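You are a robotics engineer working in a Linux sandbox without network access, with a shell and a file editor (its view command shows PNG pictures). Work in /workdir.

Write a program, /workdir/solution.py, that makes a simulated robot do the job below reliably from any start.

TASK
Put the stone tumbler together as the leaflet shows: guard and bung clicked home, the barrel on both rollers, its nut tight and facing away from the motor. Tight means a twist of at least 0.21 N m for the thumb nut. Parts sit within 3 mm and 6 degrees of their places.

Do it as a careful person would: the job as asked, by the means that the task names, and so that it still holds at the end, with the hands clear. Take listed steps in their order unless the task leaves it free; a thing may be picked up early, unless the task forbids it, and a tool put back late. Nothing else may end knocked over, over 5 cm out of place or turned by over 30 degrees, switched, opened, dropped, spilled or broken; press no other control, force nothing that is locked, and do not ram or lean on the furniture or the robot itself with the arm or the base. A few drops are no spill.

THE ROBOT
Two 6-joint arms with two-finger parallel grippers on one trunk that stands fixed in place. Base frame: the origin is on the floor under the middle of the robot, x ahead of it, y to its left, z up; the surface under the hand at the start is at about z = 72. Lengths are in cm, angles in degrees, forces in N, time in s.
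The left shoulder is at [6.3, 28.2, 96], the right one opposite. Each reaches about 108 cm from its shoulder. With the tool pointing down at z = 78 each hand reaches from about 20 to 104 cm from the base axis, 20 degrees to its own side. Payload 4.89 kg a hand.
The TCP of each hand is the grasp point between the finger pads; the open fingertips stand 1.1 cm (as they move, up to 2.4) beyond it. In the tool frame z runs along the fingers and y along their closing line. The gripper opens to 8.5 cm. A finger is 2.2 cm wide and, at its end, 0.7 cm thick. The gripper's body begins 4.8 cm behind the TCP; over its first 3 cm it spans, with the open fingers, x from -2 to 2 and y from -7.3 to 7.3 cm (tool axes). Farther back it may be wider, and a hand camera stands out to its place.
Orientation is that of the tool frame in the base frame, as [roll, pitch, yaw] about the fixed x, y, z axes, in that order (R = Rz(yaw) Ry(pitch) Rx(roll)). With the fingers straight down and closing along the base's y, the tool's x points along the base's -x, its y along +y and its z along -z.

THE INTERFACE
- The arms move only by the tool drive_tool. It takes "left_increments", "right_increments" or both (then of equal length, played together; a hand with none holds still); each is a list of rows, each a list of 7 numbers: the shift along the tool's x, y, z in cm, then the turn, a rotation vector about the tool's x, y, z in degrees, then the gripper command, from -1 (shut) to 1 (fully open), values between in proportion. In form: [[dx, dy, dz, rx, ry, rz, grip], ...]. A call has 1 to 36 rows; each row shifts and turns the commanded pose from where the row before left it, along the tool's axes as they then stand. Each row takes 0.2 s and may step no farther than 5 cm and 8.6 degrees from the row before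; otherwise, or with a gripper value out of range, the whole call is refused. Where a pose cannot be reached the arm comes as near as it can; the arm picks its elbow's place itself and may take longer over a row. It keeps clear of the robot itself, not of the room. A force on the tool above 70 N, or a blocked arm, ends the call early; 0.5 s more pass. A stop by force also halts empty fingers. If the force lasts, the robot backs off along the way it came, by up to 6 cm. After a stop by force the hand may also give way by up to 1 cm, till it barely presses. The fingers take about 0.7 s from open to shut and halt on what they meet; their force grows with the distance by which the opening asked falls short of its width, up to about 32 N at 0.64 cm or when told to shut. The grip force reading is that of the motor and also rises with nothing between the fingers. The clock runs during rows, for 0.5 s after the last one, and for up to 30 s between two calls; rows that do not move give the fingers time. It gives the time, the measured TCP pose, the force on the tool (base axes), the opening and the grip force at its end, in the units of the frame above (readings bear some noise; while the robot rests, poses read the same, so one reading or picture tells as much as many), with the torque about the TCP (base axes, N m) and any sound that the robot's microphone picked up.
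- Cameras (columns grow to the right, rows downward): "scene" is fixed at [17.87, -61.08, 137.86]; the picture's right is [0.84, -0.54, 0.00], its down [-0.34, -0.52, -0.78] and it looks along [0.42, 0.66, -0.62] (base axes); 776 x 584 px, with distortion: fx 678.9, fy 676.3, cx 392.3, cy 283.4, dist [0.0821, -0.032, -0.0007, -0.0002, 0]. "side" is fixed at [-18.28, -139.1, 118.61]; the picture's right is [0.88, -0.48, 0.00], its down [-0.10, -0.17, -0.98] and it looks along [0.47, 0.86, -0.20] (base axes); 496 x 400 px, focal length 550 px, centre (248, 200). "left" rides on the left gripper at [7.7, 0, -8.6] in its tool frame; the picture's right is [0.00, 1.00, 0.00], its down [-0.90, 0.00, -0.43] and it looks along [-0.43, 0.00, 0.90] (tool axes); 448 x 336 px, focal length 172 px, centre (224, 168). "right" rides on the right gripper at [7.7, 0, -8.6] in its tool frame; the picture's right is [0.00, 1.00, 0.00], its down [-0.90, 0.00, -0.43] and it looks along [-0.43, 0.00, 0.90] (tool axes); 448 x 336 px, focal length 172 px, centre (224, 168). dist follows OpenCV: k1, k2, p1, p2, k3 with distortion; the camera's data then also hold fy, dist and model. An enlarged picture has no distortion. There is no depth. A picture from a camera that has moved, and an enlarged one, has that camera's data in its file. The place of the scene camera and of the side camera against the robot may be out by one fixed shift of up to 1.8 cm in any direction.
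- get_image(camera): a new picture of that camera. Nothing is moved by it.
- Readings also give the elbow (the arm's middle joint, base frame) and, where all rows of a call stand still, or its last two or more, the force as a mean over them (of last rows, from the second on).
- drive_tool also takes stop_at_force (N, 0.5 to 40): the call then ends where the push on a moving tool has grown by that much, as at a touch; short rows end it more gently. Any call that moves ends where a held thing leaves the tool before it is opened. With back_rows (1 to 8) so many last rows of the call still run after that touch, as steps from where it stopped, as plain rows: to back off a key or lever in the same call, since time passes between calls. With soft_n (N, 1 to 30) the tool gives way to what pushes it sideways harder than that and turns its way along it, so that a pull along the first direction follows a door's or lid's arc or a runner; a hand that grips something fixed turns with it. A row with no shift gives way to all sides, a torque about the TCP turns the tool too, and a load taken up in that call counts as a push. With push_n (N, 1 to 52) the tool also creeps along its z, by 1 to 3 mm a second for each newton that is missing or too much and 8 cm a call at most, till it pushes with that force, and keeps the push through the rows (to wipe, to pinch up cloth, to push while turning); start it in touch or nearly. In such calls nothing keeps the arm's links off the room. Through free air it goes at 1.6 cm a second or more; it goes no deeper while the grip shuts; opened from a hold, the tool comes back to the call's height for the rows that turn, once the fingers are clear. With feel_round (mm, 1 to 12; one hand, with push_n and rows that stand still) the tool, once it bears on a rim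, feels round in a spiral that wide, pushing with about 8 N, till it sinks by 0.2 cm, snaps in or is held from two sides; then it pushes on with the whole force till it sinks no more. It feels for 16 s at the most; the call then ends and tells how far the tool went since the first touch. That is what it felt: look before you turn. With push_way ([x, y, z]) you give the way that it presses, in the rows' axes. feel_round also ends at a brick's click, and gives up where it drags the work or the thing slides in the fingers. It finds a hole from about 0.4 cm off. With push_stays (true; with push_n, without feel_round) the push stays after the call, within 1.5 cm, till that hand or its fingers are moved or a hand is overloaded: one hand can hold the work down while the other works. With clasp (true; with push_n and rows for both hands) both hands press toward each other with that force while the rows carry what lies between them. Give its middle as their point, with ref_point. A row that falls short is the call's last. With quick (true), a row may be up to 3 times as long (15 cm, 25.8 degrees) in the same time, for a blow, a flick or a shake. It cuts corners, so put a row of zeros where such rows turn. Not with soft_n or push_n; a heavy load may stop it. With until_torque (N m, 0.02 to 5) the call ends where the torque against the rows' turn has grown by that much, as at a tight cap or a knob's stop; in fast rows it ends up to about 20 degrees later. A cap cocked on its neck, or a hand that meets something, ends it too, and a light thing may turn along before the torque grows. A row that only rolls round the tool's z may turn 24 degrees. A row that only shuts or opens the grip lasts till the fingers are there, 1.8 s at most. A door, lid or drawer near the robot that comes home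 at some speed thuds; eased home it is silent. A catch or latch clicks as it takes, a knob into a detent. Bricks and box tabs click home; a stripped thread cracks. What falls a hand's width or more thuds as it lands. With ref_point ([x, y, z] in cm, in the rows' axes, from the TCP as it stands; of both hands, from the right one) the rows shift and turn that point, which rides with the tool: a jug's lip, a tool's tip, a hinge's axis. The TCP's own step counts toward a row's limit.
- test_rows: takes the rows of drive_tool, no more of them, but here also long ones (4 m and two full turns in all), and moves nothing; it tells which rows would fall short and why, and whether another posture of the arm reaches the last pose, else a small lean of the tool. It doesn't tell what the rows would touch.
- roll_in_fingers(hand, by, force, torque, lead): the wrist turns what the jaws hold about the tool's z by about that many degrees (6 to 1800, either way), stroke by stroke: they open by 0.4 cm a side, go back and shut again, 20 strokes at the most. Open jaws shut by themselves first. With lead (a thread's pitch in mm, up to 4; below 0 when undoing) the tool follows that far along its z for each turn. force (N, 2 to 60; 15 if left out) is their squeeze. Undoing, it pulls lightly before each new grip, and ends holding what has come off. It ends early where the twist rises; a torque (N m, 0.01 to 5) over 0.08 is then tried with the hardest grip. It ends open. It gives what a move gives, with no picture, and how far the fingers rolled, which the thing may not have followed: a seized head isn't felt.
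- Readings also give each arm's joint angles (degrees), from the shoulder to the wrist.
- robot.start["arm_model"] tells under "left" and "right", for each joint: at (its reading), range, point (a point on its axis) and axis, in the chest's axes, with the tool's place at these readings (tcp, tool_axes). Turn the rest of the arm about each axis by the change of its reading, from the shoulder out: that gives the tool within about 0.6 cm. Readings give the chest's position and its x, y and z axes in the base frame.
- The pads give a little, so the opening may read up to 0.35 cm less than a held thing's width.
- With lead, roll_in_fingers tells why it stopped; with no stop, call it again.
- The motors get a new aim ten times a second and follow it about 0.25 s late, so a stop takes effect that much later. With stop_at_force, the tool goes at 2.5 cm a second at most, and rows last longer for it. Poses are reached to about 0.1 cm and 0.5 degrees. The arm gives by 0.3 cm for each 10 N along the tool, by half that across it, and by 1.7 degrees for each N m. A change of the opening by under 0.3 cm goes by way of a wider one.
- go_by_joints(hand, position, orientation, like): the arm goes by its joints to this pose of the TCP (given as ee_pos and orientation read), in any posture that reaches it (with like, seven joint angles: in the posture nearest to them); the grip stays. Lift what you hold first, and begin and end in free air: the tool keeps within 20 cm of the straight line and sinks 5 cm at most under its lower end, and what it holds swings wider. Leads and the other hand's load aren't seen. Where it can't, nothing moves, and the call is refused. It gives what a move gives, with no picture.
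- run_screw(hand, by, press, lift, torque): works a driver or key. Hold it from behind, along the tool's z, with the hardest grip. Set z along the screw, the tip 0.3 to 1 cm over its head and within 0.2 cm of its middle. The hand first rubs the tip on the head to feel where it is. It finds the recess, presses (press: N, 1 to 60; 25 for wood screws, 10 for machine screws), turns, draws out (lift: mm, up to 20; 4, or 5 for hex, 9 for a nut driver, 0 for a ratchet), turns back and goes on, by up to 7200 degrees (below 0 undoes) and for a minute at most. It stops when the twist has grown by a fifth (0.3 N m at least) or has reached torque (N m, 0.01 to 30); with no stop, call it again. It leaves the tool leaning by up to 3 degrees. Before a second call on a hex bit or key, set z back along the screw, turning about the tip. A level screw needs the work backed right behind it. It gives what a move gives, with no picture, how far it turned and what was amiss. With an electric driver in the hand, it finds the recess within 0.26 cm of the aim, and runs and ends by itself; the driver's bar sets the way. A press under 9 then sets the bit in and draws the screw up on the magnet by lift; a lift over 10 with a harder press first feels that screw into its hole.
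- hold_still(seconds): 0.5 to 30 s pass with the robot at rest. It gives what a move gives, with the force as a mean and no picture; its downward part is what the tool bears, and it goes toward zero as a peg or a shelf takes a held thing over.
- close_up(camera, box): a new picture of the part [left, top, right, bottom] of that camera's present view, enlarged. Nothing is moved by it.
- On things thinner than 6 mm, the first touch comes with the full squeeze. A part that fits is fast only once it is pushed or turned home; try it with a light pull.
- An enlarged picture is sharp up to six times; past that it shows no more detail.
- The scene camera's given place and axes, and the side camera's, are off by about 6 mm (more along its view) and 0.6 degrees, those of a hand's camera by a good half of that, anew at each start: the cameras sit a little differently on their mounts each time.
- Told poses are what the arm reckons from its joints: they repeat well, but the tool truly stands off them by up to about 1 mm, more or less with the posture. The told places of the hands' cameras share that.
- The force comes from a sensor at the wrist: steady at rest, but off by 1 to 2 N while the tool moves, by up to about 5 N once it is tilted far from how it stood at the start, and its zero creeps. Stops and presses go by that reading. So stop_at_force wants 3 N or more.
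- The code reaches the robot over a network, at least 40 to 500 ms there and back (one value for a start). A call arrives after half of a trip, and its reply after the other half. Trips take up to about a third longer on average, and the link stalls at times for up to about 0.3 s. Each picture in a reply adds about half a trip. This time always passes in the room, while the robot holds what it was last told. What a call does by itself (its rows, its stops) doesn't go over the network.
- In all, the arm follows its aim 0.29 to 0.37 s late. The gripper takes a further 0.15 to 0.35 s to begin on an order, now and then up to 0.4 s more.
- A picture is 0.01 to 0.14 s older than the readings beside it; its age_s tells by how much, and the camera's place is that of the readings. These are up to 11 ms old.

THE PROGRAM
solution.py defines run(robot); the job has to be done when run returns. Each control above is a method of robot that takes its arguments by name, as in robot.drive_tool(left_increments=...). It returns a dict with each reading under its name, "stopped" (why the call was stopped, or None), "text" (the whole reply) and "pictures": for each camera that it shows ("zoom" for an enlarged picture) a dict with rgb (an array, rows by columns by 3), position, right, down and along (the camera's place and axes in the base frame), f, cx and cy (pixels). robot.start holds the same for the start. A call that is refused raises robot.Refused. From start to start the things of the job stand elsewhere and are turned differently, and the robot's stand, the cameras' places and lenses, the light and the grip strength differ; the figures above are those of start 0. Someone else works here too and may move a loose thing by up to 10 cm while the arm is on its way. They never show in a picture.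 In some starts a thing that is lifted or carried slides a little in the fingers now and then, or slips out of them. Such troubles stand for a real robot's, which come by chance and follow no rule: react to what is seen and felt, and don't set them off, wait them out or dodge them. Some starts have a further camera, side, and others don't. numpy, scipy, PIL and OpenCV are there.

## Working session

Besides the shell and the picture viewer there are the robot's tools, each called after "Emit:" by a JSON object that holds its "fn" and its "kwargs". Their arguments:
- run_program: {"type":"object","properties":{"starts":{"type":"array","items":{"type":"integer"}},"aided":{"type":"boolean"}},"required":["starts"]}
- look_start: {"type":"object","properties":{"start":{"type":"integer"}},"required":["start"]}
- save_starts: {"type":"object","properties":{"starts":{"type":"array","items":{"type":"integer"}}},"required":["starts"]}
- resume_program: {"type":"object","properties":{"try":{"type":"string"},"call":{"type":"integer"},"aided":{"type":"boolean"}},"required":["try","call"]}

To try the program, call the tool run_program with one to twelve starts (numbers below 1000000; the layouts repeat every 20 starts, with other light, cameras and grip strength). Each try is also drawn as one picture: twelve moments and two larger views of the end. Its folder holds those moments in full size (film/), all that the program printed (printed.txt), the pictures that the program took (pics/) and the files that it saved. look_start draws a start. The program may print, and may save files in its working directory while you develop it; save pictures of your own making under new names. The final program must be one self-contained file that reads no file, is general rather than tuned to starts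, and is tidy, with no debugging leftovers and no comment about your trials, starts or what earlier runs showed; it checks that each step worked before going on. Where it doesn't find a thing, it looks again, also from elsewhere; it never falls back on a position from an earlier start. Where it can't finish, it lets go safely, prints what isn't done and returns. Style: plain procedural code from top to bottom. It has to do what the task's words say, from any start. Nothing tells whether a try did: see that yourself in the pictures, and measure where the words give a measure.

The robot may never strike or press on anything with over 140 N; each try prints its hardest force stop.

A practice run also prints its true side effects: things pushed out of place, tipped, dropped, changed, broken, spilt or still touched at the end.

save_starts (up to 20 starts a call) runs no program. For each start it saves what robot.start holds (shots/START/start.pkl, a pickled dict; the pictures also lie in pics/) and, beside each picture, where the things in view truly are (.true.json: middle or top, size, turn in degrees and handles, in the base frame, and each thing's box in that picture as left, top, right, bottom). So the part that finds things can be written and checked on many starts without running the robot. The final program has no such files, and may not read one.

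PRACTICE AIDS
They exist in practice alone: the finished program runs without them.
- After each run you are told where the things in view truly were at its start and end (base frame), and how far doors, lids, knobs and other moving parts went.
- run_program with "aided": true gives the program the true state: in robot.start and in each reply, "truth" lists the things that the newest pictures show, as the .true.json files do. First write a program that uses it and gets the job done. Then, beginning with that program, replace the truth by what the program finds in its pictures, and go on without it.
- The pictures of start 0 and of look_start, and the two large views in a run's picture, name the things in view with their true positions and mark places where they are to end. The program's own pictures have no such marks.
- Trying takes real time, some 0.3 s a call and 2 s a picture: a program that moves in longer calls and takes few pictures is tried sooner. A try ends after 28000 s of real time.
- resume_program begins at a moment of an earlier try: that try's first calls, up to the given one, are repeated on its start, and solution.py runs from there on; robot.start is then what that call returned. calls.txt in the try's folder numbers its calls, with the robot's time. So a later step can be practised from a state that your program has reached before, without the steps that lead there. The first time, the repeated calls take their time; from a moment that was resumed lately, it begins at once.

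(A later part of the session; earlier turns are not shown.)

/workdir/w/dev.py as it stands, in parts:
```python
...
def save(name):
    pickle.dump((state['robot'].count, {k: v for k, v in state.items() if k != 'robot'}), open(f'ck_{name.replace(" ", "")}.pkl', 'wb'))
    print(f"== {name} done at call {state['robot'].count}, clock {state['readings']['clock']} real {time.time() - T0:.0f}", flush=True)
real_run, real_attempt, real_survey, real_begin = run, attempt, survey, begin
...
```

Emit:
{"fn": "run_program", "kwargs": {"starts": [74,75,76,77], "aided": true}}

```text
start 74: the program ran to its end; ended at 1775 s after 966 calls; force stops 0; side effects: none; picture: runs/036_start74/film.png
truly, at the start (base frame, cm): bearing block middle [38.4, -1.2, 73.4], turned -20.0 degrees; bearing block middle [74.0, 26.7, 73.4], turned 69.0 degrees; bearing block middle [54.9, 16.1, 73.4], turned -141.0 degrees; bearing block middle [43.0, 11.3, 73.4], turned 110.0 degrees; geared roller middle [58.0, 35.2, 74.5], turned -96.0 degrees; plain roller middle [58.5, 28.8, 74.5], turned -96.0 degrees; tumbler barrel middle [73.0, -19.1, 77.0], turned -121.0 degrees; barrel lid middle [68.6, -36.7, 73.2], turned -85.0 degrees; gear guard middle [47.1, 3.2, 75.3], turned 10.0 degrees; rubber bung middle [53.9, -29.2, 73.7], turned -42.0 degrees; thumb nut middle [56.5, -18.1, 72.8], turned -159.0 degrees; roller cradle middle [58.8, 32.0, 73.2], turned -96.0 degrees; tumbler frame middle [66.5, 6.3, 76.7], turned -90.0 degrees
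truly, at the end (base frame, cm): bearing block middle [63.3, -5.9, 76.9], turned -80.0 degrees; bearing block middle [69.7, -4.8, 76.9], turned -80.0 degrees; bearing block middle [67.1, 10.0, 76.9], turned 100.0 degrees; bearing block middle [60.7, 8.8, 76.9], turned 100.0 degrees; geared roller middle [61.8, 2.5, 77.6], turned -170.0 degrees; plain roller middle [68.5, 2.6, 77.6], turned -170.0 degrees; tumbler barrel middle [65.2, 2.2, 82.1], turned -170.0 degrees; barrel lid middle [66.2, -3.4, 82.0], turned -170.0 degrees; gear guard middle [61.0, 12.1, 78.3], turned -80.0 degrees; rubber bung middle [66.2, -3.7, 82.1], turned -170.0 degrees; thumb nut middle [36.1, -32.2, 72.8], turned -77.0 degrees; marble sample middle [49.0, -60.0, 72.8], turned -86.0 degrees; sample mailer left inner wall middle [39.5, -68.3, 72.1], turned to 0.0 degrees (shut 90.0, open 0.0); sample mailer left wall top middle [39.5, -71.5, 72.1], turned to 0.0 degrees (shut 90.0, open 0.0); marble sample middle [56.5, -60.0, 72.8], turned -95.0 degrees; roller cradle middle [58.8, 32.0, 73.2], turned -96.0 degrees
truly, parts that move: sample mailer left inner wall turns from 90 (shut) to 0 (open) degrees: 0 at the start, 0 to 0 on the way, 0 at the end; sample mailer left back ear turns from 90 (shut) to 0 (open) degrees: 0 at the start, 0 to 0 on the way, 0 at the end; sample mailer left lid wing turns from 90 (shut) to 0 (open) degrees: 0 at the start, 0 to 0 on the way, 0 at the end; sample mailer left wall top turns from 90 (shut) to 0 (open) degrees: 0 at the start, 0 to 0 on the way, 0 at the end
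DONE 966 calls 1477 s

start 75: the program ran to its end; ended at 2162 s after 1100 calls; force stops 0; side effects: tb barrel was dropped, not set down; tb nut was dropped, not set down; tb lid was dropped, not set down; tb bung was dropped, not set down; picture: runs/036_start75/film.png
truly, at the start (base frame, cm): bearing block middle [74.2, 2.1, 73.4], turned 155.0 degrees; bearing block middle [40.3, 21.9, 73.4], turned 51.0 degrees; bearing block middle [71.8, 20.3, 73.4], turned 67.0 degrees; bearing block middle [53.4, 28.7, 73.4], turned -3.0 degrees; geared roller middle [70.1, 43.4, 74.5], turned -105.0 degrees; plain roller middle [69.5, 36.9, 74.5], turned -105.0 degrees; tumbler barrel middle [66.0, -29.4, 77.0], turned -42.0 degrees; barrel lid middle [38.6, -20.9, 73.2], turned -74.0 degrees; gear guard middle [46.2, 24.0, 75.3], turned 7.0 degrees; rubber bung middle [32.1, 9.7, 73.7], turned -101.0 degrees; thumb nut middle [61.7, -10.9, 72.8], turned 93.0 degrees; tumbler frame middle [61.5, 11.3, 76.7], turned -90.0 degrees; roller cradle middle [70.4, 40.1, 73.2], turned -105.0 degrees; leaflet middle [87.9, 9.0, 85.3], turned -90.0 degrees
truly, at the end (base frame, cm): bearing block middle [54.7, 13.3, 76.9], turned 105.0 degrees; bearing block middle [64.9, 0.6, 76.9], turned -75.0 degrees; bearing block middle [58.6, -1.2, 76.9], turned -75.0 degrees; bearing block middle [61.0, 15.0, 76.9], turned -75.0 degrees; geared roller middle [56.3, 7.2, 77.6], turned -165.0 degrees; plain roller middle [63.0, 8.0, 77.6], turned 15.0 degrees; tumbler barrel middle [59.7, 7.4, 82.0], turned 15.0 degrees; barrel lid middle [61.2, 1.9, 82.0], turned -165.0 degrees; gear guard middle [54.8, 16.6, 78.3], turned -75.0 degrees; rubber bung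 middle [61.3, 1.6, 82.0], turned 15.0 degrees; thumb nut middle [36.1, -32.1, 72.8], turned -18.0 degrees; marble sample middle [44.0, -55.0, 72.8], turned -86.0 degrees; sample mailer left inner wall middle [34.5, -63.3, 72.1], turned to 0.0 degrees (shut 90.0, open 0.0); sample mailer left wall top middle [34.5, -66.5, 72.1], turned to 0.0 degrees (shut 90.0, open 0.0); marble sample middle [51.5, -55.0, 72.8], turned -95.0 degrees; sample mailer left outer wall middle [34.5, -69.7, 72.1], turned to -0.0 degrees (shut 90.0, open 0.0)
truly, parts that move: sample mailer left inner wall turns from 90 (shut) to 0 (open) degrees: 0 at the start, 0 to 0 on the way, 0 at the end; sample mailer left wall top turns from 90 (shut) to 0 (open) degrees: 0 at the start, 0 to 0 on the way, 0 at the end; sample mailer left outer wall turns from 90 (shut) to 0 (open) degrees: -0 at the start, -0 to -0 on the way, -0 at the end
DONE 1100 calls 1782 s

start 76: the program ran to its end; ended at 1932 s after 1078 calls; force stops 0; side effects: tb barrel was dropped, not set down; tb bung was dropped, not set down; tb lid was dropped, not set down; picture: runs/036_start76/film.png
truly, at the start (base frame, cm): bearing block middle [53.6, 16.3, 73.4], turned -49.0 degrees; bearing block middle [60.8, -27.3, 73.4], turned -179.0 degrees; bearing block middle [52.6, 7.7, 73.4], turned -179.0 degrees; bearing block middle [55.5, 11.9, 73.4], turned 149.0 degrees; geared roller middle [62.9, 32.9, 74.5], turned -79.0 degrees; plain roller middle [65.1, 26.9, 74.5], turned -79.0 degrees; tumbler barrel middle [69.6, -24.8, 77.0], turned 5.0 degrees; barrel lid middle [62.5, -44.8, 73.2], turned -119.0 degrees; gear guard middle [77.4, 8.9, 75.3], turned -5.0 degrees; rubber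 bung middle [44.1, 0.6, 73.7], turned -26.0 degrees; thumb nut middle [37.8, -26.0, 72.8], turned 164.0 degrees; roller cradle middle [64.5, 30.1, 73.2], turned -79.0 degrees; tumbler frame middle [66.5, 1.3, 76.7], turned -90.0 degrees
truly, at the end (base frame, cm): bearing block middle [61.8, 4.2, 76.9], turned -84.0 degrees; bearing block middle [63.3, -10.7, 76.9], turned 96.0 degrees; bearing block middle [69.8, -10.1, 76.9], turned 96.0 degrees; bearing block middle [68.3, 4.8, 76.9], turned 96.0 degrees; geared roller middle [62.4, -2.3, 77.6], turned -174.0 degrees; plain roller middle [69.1, -2.6, 77.6], turned -174.0 degrees; tumbler barrel middle [65.8, -2.9, 82.1], turned -174.0 degrees; barrel lid middle [55.8, -23.9, 73.2], turned -132.0 degrees; gear guard middle [62.4, 7.5, 78.3], turned -85.0 degrees; rubber bung middle [66.4, -8.8, 82.1], turned -174.0 degrees; thumb nut middle [37.8, -26.0, 72.8], turned 164.0 degrees; marble sample middle [49.0, -65.0, 72.8], turned -86.0 degrees; sample mailer left inner wall middle [39.5, -73.3, 72.1], turned to 0.0 degrees (shut 90.0, open 0.0); marble sample middle [56.5, -65.0, 72.8], turned -95.0 degrees; sample mailer left wall top middle [39.5, -76.5, 72.1], turned to 0.0 degrees (shut 90.0, open 0.0)
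truly, parts that move: sample mailer left inner wall turns from 90 (shut) to 0 (open) degrees: 0 at the start, 0 to 0 on the way, 0 at the end; sample mailer left wall top turns from 90 (shut) to 0 (open) degrees: 0 at the start, 0 to 0 on the way, 0 at the end; sample mailer left lid wing turns from 90 (shut) to 0 (open) degrees: 0 at the start, 0 to 0 on the way, 0 at the end; sample mailer left outer wall turns from 90 (shut) to 0 (open) degrees: -0 at the start, -0 to -0 on the way, -0 at the end
NOT DONE 1078 calls 1516 s

start 77: the program ran to its end; ended at 1493 s after 904 calls; force stops 0; side effects: none; picture: runs/036_start77/film.png
truly, at the start (base frame, cm): bearing block middle [40.0, -0.6, 73.4], turned 84.0 degrees; bearing block middle [36.5, 6.8, 73.4], turned -158.0 degrees; bearing block middle [46.9, 23.3, 73.4], turned 81.0 degrees; bearing block middle [49.4, -3.9, 73.4], turned -33.0 degrees; geared roller middle [60.3, 32.8, 74.5], turned -112.0 degrees; plain roller middle [59.0, 26.4, 74.5], turned -112.0 degrees; tumbler barrel middle [67.2, -20.5, 77.0], turned 99.0 degrees; barrel lid middle [43.1, -36.8, 73.2], turned 29.0 degrees; gear guard middle [49.5, 12.5, 75.3], turned 42.0 degrees; rubber bung middle [45.3, -17.7, 73.7], turned -20.0 degrees; thumb nut middle [64.5, -30.8, 72.8], turned -25.0 degrees; leaflet middle [86.8, -10.1, 85.3], turned -87.0 degrees; tumbler frame middle [61.5, 1.3, 76.7], turned -90.0 degrees; roller cradle middle [60.2, 29.4, 73.2], turned -112.0 degrees
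truly, at the end (base frame, cm): bearing block middle [64.7, -10.5, 76.9], turned -90.0 degrees; bearing block middle [58.3, -10.5, 76.9], turned -90.0 degrees; bearing block middle [64.7, 4.5, 76.9], turned -90.0 degrees; bearing block middle [58.3, 4.5, 76.9], turned -90.0 degrees; geared roller middle [58.2, -1.7, 77.6], turned 180.0 degrees; plain roller middle [64.6, -3.0, 77.6], turned 0.0 degrees; tumbler barrel middle [67.2, -20.5, 77.0], turned 99.0 degrees; barrel lid middle [43.1, -36.8, 73.2], turned 29.0 degrees; gear guard middle [19.9, 2.5, 73.4], turned -7.0 degrees; rubber bung middle [45.3, -17.7, 73.7], turned -20.0 degrees; thumb nut middle [64.5, -30.8, 72.8], turned -25.0 degrees; marble sample middle [44.0, -65.0, 72.8], turned -86.0 degrees; marble sample middle [51.5, -65.0, 72.8], turned -95.0 degrees; sample mailer left inner wall middle [34.5, -73.3, 72.1], turned to 0.0 degrees (shut 90.0, open 0.0); sample mailer left wall top middle [34.5, -76.5, 72.1], turned to 0.0 degrees (shut 90.0, open 0.0); roller cradle middle [60.2, 29.3, 73.2], turned -113.0 degrees
truly, parts that move: sample mailer left inner wall turns from 90 (shut) to 0 (open) degrees: 0 at the start, 0 to 0 on the way, 0 at the end; sample mailer left wall top turns from 90 (shut) to 0 (open) degrees: 0 at the start, 0 to 0 on the way, 0 at the end
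NOT DONE 904 calls 1154 s
```

```bash
cd /workdir; for d in runs/036_*; do echo "=== $d"; grep -E "calibrated|DROP|While|==|set down|by joints|GAVE|Error|stopped in" $d/log.txt | grep -vE "dropped\.|it sank|twist|torque|a touch|push on" | sed -E 's/ done at call/ @/; s/, clock.*//' | cut -c1-130 | head -44; done
```

```text
=== runs/036_start74
[46] calibrated right [66.6   6.31 72.09] -0.10 0.97 [-0.03  0.1   0.32]
[68] calibrated left [66.52  6.35 72.11] 0.11 0.98 [-0.15  0.22  0.22]
== survey @ 107
== block 1 @ 143
== block 2 @ 197
== block 3 @ 234
DROP block 4 at [46.7  -2.57 86.94]
== block 4 @ 307
== geared roller @ 339
DROP plain roller at [67.77  6.99 87.32]
== plain roller @ 411
DROP guard at [60.39 10.36 92.76]
[481]   drive_tool: stopped in row 23 (left hand): the force on the tool changed by as much as was asked; the  ['heard: snap']
== guard @ 488
DROP barrel at [ 65.7  -17.85  95.04]
[564] set down barrel [-0.    0.01 -0.06] 70.10 0
== barrel @ 625
DROP bung at [ 65.69 -17.83  95.18]
== bung @ 717
DROP lid at [ 67.39 -28.54  90.48]
== lid @ 802
DROP nut at [ 65.86 -17.89  95.12]
[866] set down nut [ 0.03 -0.02 -0.05] 59.90 90
[905] set down nut [-0.05 -0.08 -0.16] 65.10 -135
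[910] by joints left [ 55.31 -20.4   93.6 ] [57.5, 59.8, 0.0, 44.0, 78.8, 152.4, -20.6]
== nut @ 948
[957] set down nut [ 0.03 -0.11 -0.19] 0.01 0
=== runs/036_start75
[46] calibrated right [61.64 11.28 72.06] -0.02 0.99 [ 0.09  0.12 -0.77]
[68] calibrated left [61.62 11.4  72.18] 0.13 0.96 [0.01 0.18 0.27]
== survey @ 108
== block 1 @ 145
== block 2 @ 182
== block 3 @ 218
DROP block 4 at [68.11 14.49 87.09]
[283] set down block 4 [ 0.04 -0.13  0.01] 0.00 0
[325] set down block 4 [-0.    0.09  0.04] 64.70 -90
== block 4 @ 381
== geared roller @ 416
DROP plain roller at [68.92 33.08 86.45]
== plain roller @ 488
DROP guard at [58.25 18.04 93.24]
[566] set down guard [-0.1  -0.04 -0.12] 69.90 -90
[600] set down guard [-0.   -0.04 -0.3 ] 65.24 90
[648]   drive_tool: stopped in row 24 (left hand): the force on the tool changed by as much as was asked; the  ['heard: snap']
== guard @ 655
DROP barrel at [ 64.65 -25.61  93.37]
[729] set down barrel [-0.06  0.01 -0.13] 69.90 0
== barrel @ 789
DROP bung at [ 62.19 -12.69  95.13]
[853] set down bung [-0.03 -0.06 -0.01] 60.00 45
== bung @ 927
DROP lid at [ 54.35 -15.49  92.47]
== lid @ 1019
DROP nut at [ 62.15 -12.67  95.19]
== nut @ 1086
[1093] set down nut [ 0.06 -0.02 -0.14] 0.02 0
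=== runs/036_start76
[46] calibrated right [66.49  1.37 72.08] 0.05 0.97 [-0.17 -0.36  0.18]
[68] calibrated left [66.45  1.36 71.99] 0.12 0.98 [-0.08  0.11  0.03]
== survey @ 111
== block 1 @ 149
== block 2 @ 185
== block 3 @ 221
DROP block 4 at [ 61.52 -21.6   87.11]
== block 4 @ 298
== geared roller @ 333
DROP plain roller at [67.95  7.98 87.15]
[391] set down plain roller [0.06 0.03 0.  ] 30.20 0
== plain roller @ 439
DROP guard at [64.12  7.48 93.31]
[498] set down guard [ 0.   -0.04 -0.04] 70.43 45
[533] set down guard [ 0.   -0.04  0.01] 65.00 45
[580]   drive_tool: stopped in row 22 (left hand): the force on the tool changed by as much as was asked; the  ['heard: snap']
== guard @ 587
DROP barrel at [ 64.86 -22.81  95.01]
== barrel @ 688
DROP bung at [ 64.72 -22.67  94.98]
== bung @ 787
DROP lid at [ 64.61 -23.75  94.71]
While fitting the lid: the lid is not to be seen.
While fitting the lid: the lid is not to be seen.
While fitting the lid: the lid is not to be seen.
While fitting the lid: the lid is not to be seen.
GAVE UP lid
=== runs/036_start77
[45] calibrated right [61.42  1.28 72.1 ] 0.00 0.99 [ 0.04 -0.02 -0.1 ]
[67] calibrated left [61.48  1.21 72.13] -0.01 0.97 [-0.15 -0.04  0.28]
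== survey @ 106
== block 1 @ 143
== block 2 @ 180
== block 3 @ 217
DROP block 4 at [44.22  0.56 86.98]
[304]   drive_tool: stopped in row 20 (left hand): the held thing left the tool; the commanded pose is now the []
While fitting the block 4: the guard slipped out of the fingers.
[342] set down block 4 [ 0.04 -0.01 -0.03] 0.20 0
[378] set down block 4 [ 0.04 -0.05  0.1 ] 70.00 -135
== block 4 @ 437
== geared roller @ 472
DROP plain roller at [60.44 18.3  86.65]
== plain roller @ 544
DROP guard at [58.52  7.69 93.51]
While fitting the guard: there is no room to grip the guard.
While fitting the guard: there is no room to grip the guard.
While fitting the guard: there is no room to grip the guard.
While fitting the guard: there is no room to grip the guard.
GAVE UP guard
```

```bash
cd /workdir; ls; ls runs | tail -20; cat w/final.py; nproc; free -g
```

```text
__pycache__
pics
runs
shots
solution.py
start0
w
028_start63
028_start64
028_start65
029_start50
030_start66
030_start67
030_start68
030_start69
031_start70
031_start71
031_start72
031_start73
032_start70
033_start71
034_start70
035_start71
036_start74
036_start75
036_start76
036_start77
"""builds the final solution.py: all of src without the note(...) statements"""
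import ast, glob, sys
src = ''.join(open(f).read() for f in sorted(glob.glob('/workdir/w/src/*.py')))
lines = src.split('\n'); drop = set()
for node in ast.walk(ast.parse(src)):
    if isinstance(node, ast.Expr) and isinstance(node.value, ast.Call) and getattr(node.value.func, 'id', '') == 'note':
        drop |= set(range(node.lineno - 1, node.end_lineno))
out = '\n'.join(l for i, l in enumerate(lines) if i not in drop)
tree = ast.parse(out)
# report unused names
used = [n.id for n in ast.walk(tree) if isinstance(n, ast.Name) and isinstance(n.ctx, ast.Load)]
for node in tree.body:
    names = [node.name] if isinstance(node, (ast.FunctionDef, ast.ClassDef)) else [n.id for n in ast.walk(node) if isinstance(n, ast.Name) and isinstance(n.ctx, ast.Store)] if isinstance(node, ast.Assign) else [(a.asname or a.name) for a in node.names] if isinstance(node, (ast.Import, ast.ImportFrom)) else []
    for n in names:
        if n not in used and n not in ('run', '_'): print('unused global', n)
    if isinstance(node, ast.FunctionDef):
        st = {n.id for n in ast.walk(node) if isinstance(n, ast.Name) and isinstance(n.ctx, ast.Store)} | {a.arg for a in node.args.args}
        ld = {n.id for n in ast.walk(node) if isinstance(n, ast.Name) and isinstance(n.ctx, ast.Load)}
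        if st - ld - {'_'}: print('unused in', node.name, st - ld - {'_'})
print(len(out.split('\n')), 'lines; longest', max(map(len, out.split('\n'))))
open(sys.argv[1] if len(sys.argv) > 1 else '/workdir/solution.py', 'w').write(out)
2
               total        used        free      shared  buff/cache   available
Mem:               3           0           3           0           0           3
Swap:              0           0           0
```

```bash
cd /workdir; cat w/src/a_base.py w/src/b_shapes.py w/src/c_motion.py
```

```text
"""Builds the stone tumbler in the leaflet's order: blocks, rollers, guard, barrel, bung, lid, nut.

Lengths are in cm and angles in degrees. A pose is a pair (position, rotation matrix).
Parts are found by colour and measured by fitting their edges in the hand cameras' pictures.
"""
import warnings
from functools import cache
from itertools import product

import cv2
import numpy as np
from scipy.optimize import least_squares
from scipy.spatial.transform import Rotation

warnings.filterwarnings("ignore", "Gimbal lock")

HANDS = ("left", "right")
UP = np.array([0.0, 0.0, 1.0])
EYE = np.eye(3)
DOWN = np.diag([-1.0, 1.0, -1.0])   # fingers down, camera on the robot's side
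TABLE_Z = 72.0
UPPER_ARM, FOREARM = 42.5, 39.2
PARKS = {"left": np.array([34, 35, TABLE_Z + 34]), "right": np.array([34, -50, TABLE_Z + 34])}

state = {}                          # the robot, its last readings and all that has been measured


class Trouble(Exception):
    """A step that cannot be finished."""


# ---------------------------------------------------------------- poses

def vec(*values):
    return np.array(values, float)


def turn(x=0.0, y=0.0, z=0.0):
    """The rotation matrix of a rotation vector."""
    return Rotation.from_rotvec([x, y, z], degrees=True).as_matrix()


def turn_between(first, second):
    """The rotation vector from one orientation to another, in the axes of the first."""
    return Rotation.from_matrix(first.T @ second).as_rotvec(degrees=True)


def compose(outer, inner):
    return outer[0] + outer[1] @ inner[0], outer[1] @ inner[1]


def inverse(pose):
    return -pose[1].T @ pose[0], pose[1].T


def shifted(pose, by):
    return pose[0] + by, pose[1]


def ahead(pose, distance):
    return pose[0] + distance * pose[1][:, 2], pose[1]


def heading(direction):
    return np.degrees(np.arctan2(direction[1], direction[0]))


def wrapped(angle, period=360.0):
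    return (angle + period / 2) % period - period / 2


def angle_between(a, b):
    return np.degrees(np.arctan2(np.linalg.norm(np.cross(a, b)), a @ b))


# ---------------------------------------------------------------- shapes
# A shape has solids, which hide and block things, and edges, which show in pictures.
# A solid is a box (x0, x1, y0, y1, z0, z1) or a drum about z (radius, z0, z1).
# An edge is a set of rows (point, direction).

def line(a, b, count=10):
    a, b = vec(*a), vec(*b)
    steps = np.linspace(0.12, 0.88, count)[:, None]
    return np.hstack([a + steps * (b - a), np.tile((b - a) / np.linalg.norm(b - a), (count, 1))])


def loop(corners, count=10):
    return np.vstack([line(a, b, count) for a, b in zip(corners, corners[1:] + corners[:1])])


def rectangle(x0, x1, y0, y1, z, count=10):
    return loop([(x0, y0, z), (x1, y0, z), (x1, y1, z), (x0, y1, z)], count)


def uprights(x0, x1, y0, y1, z0, z1, count=10):
    return np.vstack([line((x, y, z0), (x, y, z1), count) for x in (x0, x1) for y in (y0, y1)])


def circle(radius, z, count=60):
    a = np.linspace(0, 2 * np.pi, count, endpoint=False)
    c, s = np.cos(a), np.sin(a)
    return np.c_[radius * c, radius * s, np.full(count, z), -s, c, np.zeros(count)]


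def skin(solids, step):
    """Points on the surfaces of solids."""
    points = []
    for solid in solids:
        spans = [np.linspace(a, b, 2 + int((b - a) / step)) for a, b in zip(solid[-2::-2], solid[::-2])][::-1]
        if len(solid) == 6:
            cells = np.stack(np.meshgrid(*spans), -1).reshape(-1, 3)
            points.append(cells[((cells == solid[0::2]) | (cells == solid[1::2])).any(1)])
        else:
            points += [circle(solid[0], z, 4 + int(6 * solid[0] / step))[:, :3] for z in spans[0]]
    return np.vstack(points)


def shape(solids, edges, outlines=()):
    """Outlines are the drums whose sides count as edges."""
    points = skin(solids, max(0.8, np.abs(np.concatenate(solids)).max() / 12))
    middle = (points.min(0) + points.max(0)).round(1) / 2
    return {"solids": solids, "edges": np.vstack(edges), "outlines": outlines, "skin": points,
            "middle": middle, "radius": np.linalg.norm(points - middle, axis=1).max()}


# The frame's axes: from the middle of its underside, x across it and y toward the motor.
SOCKETS = [(3.2, 3.25), (-3.2, 3.25), (3.2, -11.75), (-3.2, -11.75)]
RIM_Z, SOCKET_FLOOR_Z, DECK_Z = 4.3, 3.6, 3.0
ROLLER_Y, ROLLER_Z = -4.25, 5.5
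BARREL_Y, BARREL_Z = 0.75, 10.1

FRAME = shape(
    [(-7, 7, -14.25, 14.25, 0, DECK_Z), (-6, 6, 8, 14, DECK_Z, 9.5)],
    [rectangle(x - a, x + a, y - b, y + b, RIM_Z, count)
     for x, y in SOCKETS for a, b, count in ((1.545, 1.145, 12), (1.26, 0.87, 5))])

BLOCK_PROFILE = [(-1.2, 0), (1.2, 0), (1.2, 2.65), (0.65, 2.65), (0.46, 2.3), (0.46, 1.53),
                 (-0.46, 1.53), (-0.46, 2.3), (-0.65, 2.65), (-1.2, 2.65)]
BLOCK = shape(
    [(-1.2, 1.2, -0.8, 0.8, 0, 1.53), (0.46, 1.2, -0.8, 0.8, 0, 2.3), (-1.2, -0.46, -0.8, 0.8, 0, 2.3),
     (0.65, 1.2, -0.8, 0.8, 0, 2.65), (-1.2, -0.65, -0.8, 0.8, 0, 2.65)],
    [line((a[0], y, a[1]), (b[0], y, b[1]), 2 + int(6 * np.hypot(a[0] - b[0], a[1] - b[1])))
     for y in (-0.8, 0.8) for a, b in zip(BLOCK_PROFILE, BLOCK_PROFILE[1:] + BLOCK_PROFILE[:1])]
    + [line((x, -0.8, z), (x, 0.8, z)) for x, z in BLOCK_PROFILE if z != 2.3])

# The guard is open toward +y; its wall at -y has a slot for the shaft.
GUARD = shape(
    [(-3.1, 3.1, -1.45, 1.45, 4.7, 4.95), (-3.1, -2.85, -1.45, 1.45, 0, 4.95), (2.85, 3.1, -1.45, 1.45, 0, 4.95),
     (-3.1, 3.1, -1.45, -1.15, 0, 4.95), (-0.8, 0.8, -1.31, 0.79, 4.95, 6.5)],
    [rectangle(-3.1, 3.1, -1.45, 1.45, 4.95, 14), uprights(-3.1, 3.1, -1.45, 1.45, 0, 4.95),
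     rectangle(-0.8, 0.8, -1.31, 0.79, 6.5, 7),
     line((-3.1, -1.45, 0), (-1.4, -1.45, 0), 5), line((-0.22, -1.45, 0), (3.1, -1.45, 0), 8)]
    + [line((x, -1.45, 0), (x, 1.45, 0), 8) for x in (-3.1, 3.1)]
    + [line((x, -1.45, 0), (x, -1.45, 3.2), 8) for x in (-1.4, -0.22)])

ROLLER_EDGES = [circle(1.09, 6.41, 30), circle(1.09, -6.41, 30), circle(0.38, -8.78, 12)]
PLAIN = shape([(1.1, -6.4, 6.4), (0.4, -8.8, 8.8)], ROLLER_EDGES + [circle(0.38, 8.78, 12)],
              [(1.09, -6.4, 6.4), (0.39, -8.8, -6.4), (0.39, 6.4, 8.8)])
GEARED = shape([(1.1, -6.4, 6.4), (0.4, -8.8, 11), (1.8, 10, 10.8)],
               ROLLER_EDGES + [circle(1.8, 10, 24), circle(1.8, 10.8, 24)],
               [(1.09, -6.4, 6.4), (0.39, -8.8, -6.4), (0.39, 6.4, 10)])
GEAR = shape(GEARED["solids"], [circle(1.8, 10, 36), circle(1.8, 10.8, 36)])

BARREL = shape([(4.49, 0, 8.78), (3.89, 8.78, 10)],
               [circle(4.49, 0), circle(4.49, 8.78), circle(3.89, 10), circle(3.6, 10)],
               [(4.49, 0, 8.78), (3.89, 8.78, 10)])
BUNG = shape([(3.42, 0, 0.8), (3.88, 0.8, 1.1), (0.9, 1.1, 2.17), (0.4, 2.17, 3.5)],
             [circle(3.88, 0.8), circle(3.88, 1.1, 90), circle(0.9, 2.17, 30)], [(0.38, 2.3, 3.5)])
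LID = shape([(4.245, 0, 1.2), (1.78, 1.2, 2.5)],
            [circle(4.245, 0), circle(4.245, 1.2, 90), circle(1.78, 2.5, 40), circle(0.46, 2.5, 24)],
            [(1.78, 1.2, 2.5)])
NUT = shape([(1.05, 0, 0.3), (1.44, 0.3, 1.58)],
            [circle(1.05, 0, 36), circle(0.445, 0, 24), circle(1.44, 0.3, 41), circle(1.44, 1.58, 61), circle(0.445, 1.58, 30)],
            [(1.48, 0.3, 1.58)])

CRADLE = shape([(-5.5, 5.5, -5.5, 5.5, 0, 0.8), (-5.5, 5.5, 4, 5.5, 0, 2.4), (-5.5, 5.5, -5.5, -4, 0, 2.4)],
               [rectangle(-5.5, 5.5, -5.5, 5.5, 0.8)])
# The leaflet's axes: from the middle of its front edge on the table, z up its leaning face and x into the stand.
LEAFLET_LEAN = 27.0
LEAFLET = shape([(0, 17.5, -21, 21, 0, 12), (0, 14.5, -21, 21, 12, 18), (0, 10, -21, 21, 18, 24), (0, 5, -21, 21, 24, 30)],
                [line((0, -25, 0), (0, 25, 0), 40), line((0, -21, 0), (0, -21, 12), 20), line((0, 21, 0), (0, 21, 12), 20)])

# The walls' axes: from the far left corner of the table.
WALLS = shape([(0, 30, -120, 0, 0, 90), (-130, 0, 0, 30, 0, 90)], [line((0, 0, 0), (0, -120, 0))])

BLOCKS = ["block 1", "block 2", "block 3", "block 4"]
ROLLERS = ["geared roller", "plain roller"]
FORMS = {"walls": WALLS, "leaflet": LEAFLET, "frame": FRAME, "cradle": CRADLE, "barrel": BARREL, "guard": GUARD,
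         "lid": LID, "bung": BUNG, "geared roller": GEARED, "plain roller": PLAIN, "nut": NUT,
         **dict.fromkeys(BLOCKS, BLOCK)}
PARTS = list(FORMS)[4:]

# Where the parts end, in the frame's axes.
LYING = turn(z=90) @ turn(y=90)
PLACES = {**{name: (vec(x, y, SOCKET_FLOOR_Z), EYE) for name, (x, y) in zip(BLOCKS, SOCKETS)},
          "geared roller": (vec(-3.2, ROLLER_Y, ROLLER_Z), LYING), "plain roller": (vec(3.2, ROLLER_Y, ROLLER_Z), LYING),
          "guard": (vec(-2.42, 6.42, DECK_Z), EYE),
          **{name: (vec(0, BARREL_Y - along, BARREL_Z), turn(x=90))
             for name, along in (("barrel", 0), ("bung", 9.2), ("lid", 9.5), ("nut", 12.0))}}


def fingertip(opening):
    """How far the fingertips stand beyond the TCP at an opening."""
    return np.sqrt(5.75 ** 2 - (opening / 2 - 0.55) ** 2) - 3.3


def finger_solids(opening):
    """Pads, their backs, knuckles and links, in the tool's axes."""
    w, tip = opening / 2, fingertip(opening)
    one = [(-1.1, 1.1, w, w + 0.7, tip - 3.8, tip), (-0.8, 0.8, w, w + 1.35, tip - 3.8, tip - 0.6),
           (-1.4, 1.4, w, w + 2.4, tip - 4.6, tip - 3.8), (-1.5, 1.5, w, w + 3.4, tip - 6, tip - 4.4),
           (-2, 2, min(w, 1.2), 5 + 0.6 * w, tip - 8, tip - 6), (-2, 2, 0, 6.4 + 0.3 * w, tip - 11.5, -5.6)]
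    return one + [(x0, x1, -y1, -y0, z0, z1) for x0, x1, y0, y1, z0, z1 in one]


@cache
def hand_skin(opening):
    """Points on the fingers, the gripper, its camera and the wrist, in the tool's axes."""
    fingers = finger_solids(opening)
    return np.vstack([skin(fingers[0:4] + fingers[6:10], 0.6),
                      skin(fingers[4:6] + fingers[10:12] + [(4, 10.5, -3, 3, -13, -6.2), (5, -28, -9)], 1.5)])


def hidden(solids, points, eye, margin=0.03):
    """Which of the points the solids, shrunk by the margin, hide from the eye."""
    ray = eye - points
    ray = np.where(abs(ray) < 1e-9, 1e-9, ray)
    covered = np.zeros(len(points), bool)
    for solid in solids:
        if len(solid) == 6:
            a = (vec(*solid[0::2]) + margin - points) / ray
            b = (vec(*solid[1::2]) - margin - points) / ray
            enter, leave = np.minimum(a, b).max(1), np.maximum(a, b).min(1)
        else:
            radius, z0, z1 = solid
            a, b = (z0 + margin - points[:, 2]) / ray[:, 2], (z1 - margin - points[:, 2]) / ray[:, 2]
            pace = (ray[:, :2] ** 2).sum(1)
            nearest = -(points[:, :2] * ray[:, :2]).sum(1) / pace
            miss = ((points[:, :2] + nearest[:, None] * ray[:, :2]) ** 2).sum(1)
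            half = np.sqrt(np.maximum((radius - margin) ** 2 - miss, 0) / pace)
            enter = np.maximum(np.minimum(a, b), nearest - half)
            leave = np.minimum(np.maximum(a, b), nearest + half)
        covered |= np.maximum(enter, 0) < np.minimum(leave, 1)
    return covered


def distance_to(solids, points):
    """Each point's distance from the nearest solid, below zero inside."""
    nearest = np.full(len(points), np.inf)
    for solid in solids:
        if len(solid) == 6:
            gaps = np.maximum(vec(*solid[0::2]) - points, points - vec(*solid[1::2]))
        else:
            gaps = np.c_[np.hypot(points[:, 0], points[:, 1]) - solid[0],
                         np.maximum(solid[1] - points[:, 2], points[:, 2] - solid[2])]
        nearest = np.minimum(nearest, np.linalg.norm(np.maximum(gaps, 0), axis=1) + np.minimum(gaps.max(1), 0))
    return nearest


def local(pose, points):
    return (points - pose[0]) @ pose[1]


def placed(pose, points):
    return pose[0] + points @ pose[1].T


# ---------------------------------------------------------------- moving the arms

def other_hand(hand):
    return HANDS[hand == "left"]


def tool(hand):
    readings = state["readings"]
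    return (vec(*readings[hand + "_ee_pos"]),
            Rotation.from_euler("xyz", readings[hand + "_orientation"], degrees=True).as_matrix())


def opening(hand):
    return state["readings"][hand + "_grip_width"]


def force(hand):
    return vec(*state["readings"][hand + "_contact_force"])


def twist(hand):
    return vec(*state["readings"][hand + "_moment"]) @ tool(hand)[1][:, 2]


def take_readings(readings):
    """Keeps a reply, counts the clicks in it and carries along what the hands hold."""
    state["readings"] = readings
    state["clicks"] += any(sound in str(readings.get("heard")) for sound in ("snap", "click"))
    for hand, (name, in_hand) in list(state["held"].items()):
        state["poses"][name] = compose(tool(hand), in_hand)
        if opening(hand) < 0.3 or f"({hand} hand): the held thing left" in str(readings["stopped"]):
            del state["held"][hand]
            raise Trouble(f"the {name} slipped out of the fingers")


def drive(hand, rows, **options):
    """Plays rows of six numbers with the hand's present grip. Tells why it stopped, if it did."""
    for first in range(0, len(rows), 36):
        increments = [[*map(float, row), state["grip"][hand]] for row in rows[first:first + 36]]
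        take_readings(state["robot"].drive_tool(**{hand + "_increments": increments}, **options))
        if state["readings"]["stopped"]:
            break
    return state["readings"]["stopped"]


def still(count):
    return [np.zeros(6)] * count


def rows_through(poses, pace=4.0, spin=8.0):
    """Rows along straight lines through the poses, starting and ending softly."""
    rows = []
    for (p0, r0), (p1, r1) in zip(poses, poses[1:]):
        rotation = turn_between(r0, r1)
        count = max(1, int(np.ceil(max(np.linalg.norm(p1 - p0) / pace, np.linalg.norm(rotation) / spin))))
        shares = np.ones(count) if count < 2 else np.r_[0.35, 0.65, np.ones(count - 2), 0.65, 0.35]
        for share in shares / count:
            rows.append(np.r_[r0.T @ (p1 - p0) * share, rotation * share])
            r0 = r0 @ turn(*rotation * share)
    return rows


def move(hand, *poses, pace=4.0, exact=False):
    """Moves through the poses and settles at the last; with exact, corrects what is left over."""
    for _ in range(4 if exact else 2):
        stopped = drive(hand, rows_through([tool(hand), *poses], pace) + still(2))
        if stopped:
            raise Trouble(f"the {hand} arm was stopped: {stopped}")
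        poses = poses[-1:]
        off = np.linalg.norm(tool(hand)[0] - poses[0][0])
        askew = np.linalg.norm(turn_between(tool(hand)[1], poses[0][1]))
        if off < (0.025 if exact else 0.25) and askew < (0.25 if exact else 1.0):
            break
    if off > 1.5:
        raise Trouble(f"the {hand} arm cannot reach {np.round(poses[0][0], 1)}")


def feel_to(hand, pose, limit=5.0, pace=0.15):
    """Goes slowly to a pose, unless it meets something. Tells how much of the way is left."""
    drive(hand, rows_through([tool(hand), pose], pace) + still(1), stop_at_force=limit)
    return np.linalg.norm(tool(hand)[0] - pose[0])


def back_off(hand, distance):
    """Draws the hand back along its fingers, as far as the arm lets it."""
    drive(hand, rows_through([tool(hand), ahead(tool(hand), -distance)], 1.0) + still(2))


def let_go(hand, width, distance=6.0):
    state["held"].pop(hand, None)
    set_opening(hand, width)
    back_off(hand, distance)


def set_grip(hand, width):
    """Sets the opening that the next rows ask for."""
    state["grip"][hand] = float(np.clip(width / 4.25 - 1, -1, 1))


def set_opening(hand, width):
    set_grip(hand, width)
    drive(hand, still(1))
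    drive(hand, still(2))


def arm_at(hand, pose):
    """The arm's posture at a tool pose: the heading of its plane, its stretch, the wrist's bend and roll, and its joints."""
    x, _, z = pose[1].T
    shoulder, wrist, offset = state["shoulder"][hand], pose[0] - 24.2 * z, 13.4 if hand == "right" else -13.4
    span = (wrist - shoulder)[:2]
    bearing = heading(span) - np.degrees(np.arcsin(np.clip(offset / np.linalg.norm(span), -1, 1)))
    normal = turn(z=bearing)[:, 1]
    link = np.cross(z, normal) / max(np.linalg.norm(np.cross(z, normal)), 1e-6)
    line_of_arm = wrist - 10 * link - offset * normal - shoulder
    stretch = np.linalg.norm(line_of_arm)
    rise = np.degrees(np.arccos(np.clip((UPPER_ARM ** 2 + stretch ** 2 - FOREARM ** 2) / (2 * UPPER_ARM * stretch), -1, 1)))
    elbow = shoulder + UPPER_ARM / stretch * turn(*-rise * normal) @ line_of_arm
    return {"bearing": bearing, "stretch": stretch, "bend": angle_between(z, normal),
            "roll": heading((-x @ link, x @ np.cross(z, link))),
            "joints": np.array([wrist, wrist - 10 * link, shoulder + line_of_arm, elbow])}


def reaches(hand, pose):
    """Tells whether the arm reaches a pose, clear of the table, the walls, the leaflet and the other arm."""
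    arm = arm_at(hand, pose)
    wrist = arm["joints"][0]
    return (15 < arm["stretch"] < 79 and abs(arm["roll"]) < 168 and 20 < arm["bend"] < 160
            and np.linalg.norm((wrist - state["shoulder"][hand])[:2]) > 20 and wrist[0] > 18
            and min(np.linalg.norm((point - PARKS[other_hand(hand)])[:2]) for point in (pose[0], wrist)) > 18
            and arm["joints"][:, 2].min() > TABLE_Z + 8
            and all((distance_to(FORMS[name]["solids"], local(state["poses"][name], arm["joints"])) > (6, 6, 6, 9)).all()
                    for name in ("walls", "leaflet") if name in state["poses"]))


def clearance(points, but=(), enough=3.0):
    """How near the points come to any known thing."""
    middle = (points.min(0) + points.max(0)) / 2
    size = np.linalg.norm(points - middle, axis=1).max()
    return min([distance_to(FORMS[name]["solids"], local(pose, points)).min()
                for name, pose in state["poses"].items() if name not in but
                and np.linalg.norm(middle_of(name) - middle) < size + FORMS[name]["radius"] + enough] + [enough])


def middle_of(name):
    return placed(state["poses"][name], FORMS[name]["middle"])


def way_over(hand, pose, height):
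    """Up to a height, across and down to a pose.

    Where the hand leans far or has far to turn, it crosses upright and rolls the way that the wrist's range allows.
    """
    first, last = ((vec(*end[0][:2], max(end[0][2], height)), end[1]) for end in (tool(hand), pose))
    rolls = arm_at(hand, first)["roll"], arm_at(hand, last)["roll"]
    shares = {share for share, end in ((0, first), (1, last)) if angle_between(end[1][:, 2], -UP) > 35}
    if shares or abs(rolls[0] - rolls[1]) > 120 or np.linalg.norm(turn_between(first[1], last[1])) > 100:
        shares |= {1 / 3, 2 / 3}
    way = [first]
    for share in sorted(shares):
        place = first[0] + share * (last[0] - first[0])
        way.append((place, turn(z=np.interp(share, (0, 1), rolls) + arm_at(hand, (place, DOWN))["bearing"]) @ DOWN))
    return way + [last]


def can_go(hand, *poses):
    """Asks the robot whether the arm can travel to a pose and on through more, with the other arm out of the way."""
    park(other_hand(hand))
    way = [tool(hand), *way_over(hand, poses[0], TABLE_Z + 20), *poses]
    rows = [[*map(float, local(start, end[0])), *map(float, turn_between(start[1], end[1])), state["grip"][hand]]
            for start, end in zip(way, way[1:])]
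    return "fall short" not in state["robot"].test_rows(**{hand + "_increments": rows})["text"]


def travel(hand, pose, exact=False):
    """Goes to a pose over all that stands on the table, with the other arm out of the way."""
    park(other_hand(hand))
    state["parked"].discard(hand)
    points, but = hand_skin(opening(hand))[::3], []
    if hand in state["held"]:
        name, in_hand = state["held"][hand]
        points, but = np.vstack([points, placed(in_hand, FORMS[name]["skin"])]), [name]
    near = np.linalg.norm((pose[0] - tool(hand)[0])[:2]) < 3 and np.linalg.norm(turn_between(tool(hand)[1], pose[1])) < 20
    lowest = 0 if near else TABLE_Z + 11.5 + points[:, 2].max()
    for height in max(lowest, min(pose[0][2], tool(hand)[0][2])) + np.arange(0, 30, 3):
        way = way_over(hand, pose, height)
        passed = [(p0 + share * (p1 - p0), r0 @ turn(*share * turn_between(r0, r1)))
                  for (p0, r0), (p1, r1) in zip(way, way[1:]) for share in np.linspace(0, 1, 16)]
        if all(clearance(placed(step, points), but) > 1.2 for step in passed):
            break
    move(hand, *way, pose, pace=3.0 if but else 4.0, exact=exact)


def park(hand):
    """Takes an arm out of the way; by its joints if it does not get there, or does so with its wrist turned over."""
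    if hand in state["parked"]:
        return
    pose, joints = (PARKS[hand], DOWN), hand + "_joint angles"
    stopped = drive(hand, rows_through([tool(hand), *way_over(hand, pose, pose[0][2] - 4)]) + still(2))
    if stopped:
        raise Trouble(f"the {hand} arm was stopped: {stopped}")
    if np.linalg.norm(tool(hand)[0] - pose[0]) > 3 or state["readings"][joints][5] < 0:
        note("by joints", hand, tool(hand)[0], state["readings"][joints])
        take_readings(state["robot"].go_by_joints(hand=hand, position=pose[0].tolist(), orientation=[180, 0, 180],
                                                  like=state["robot"].start[joints]))
    state["parked"].add(hand)
```

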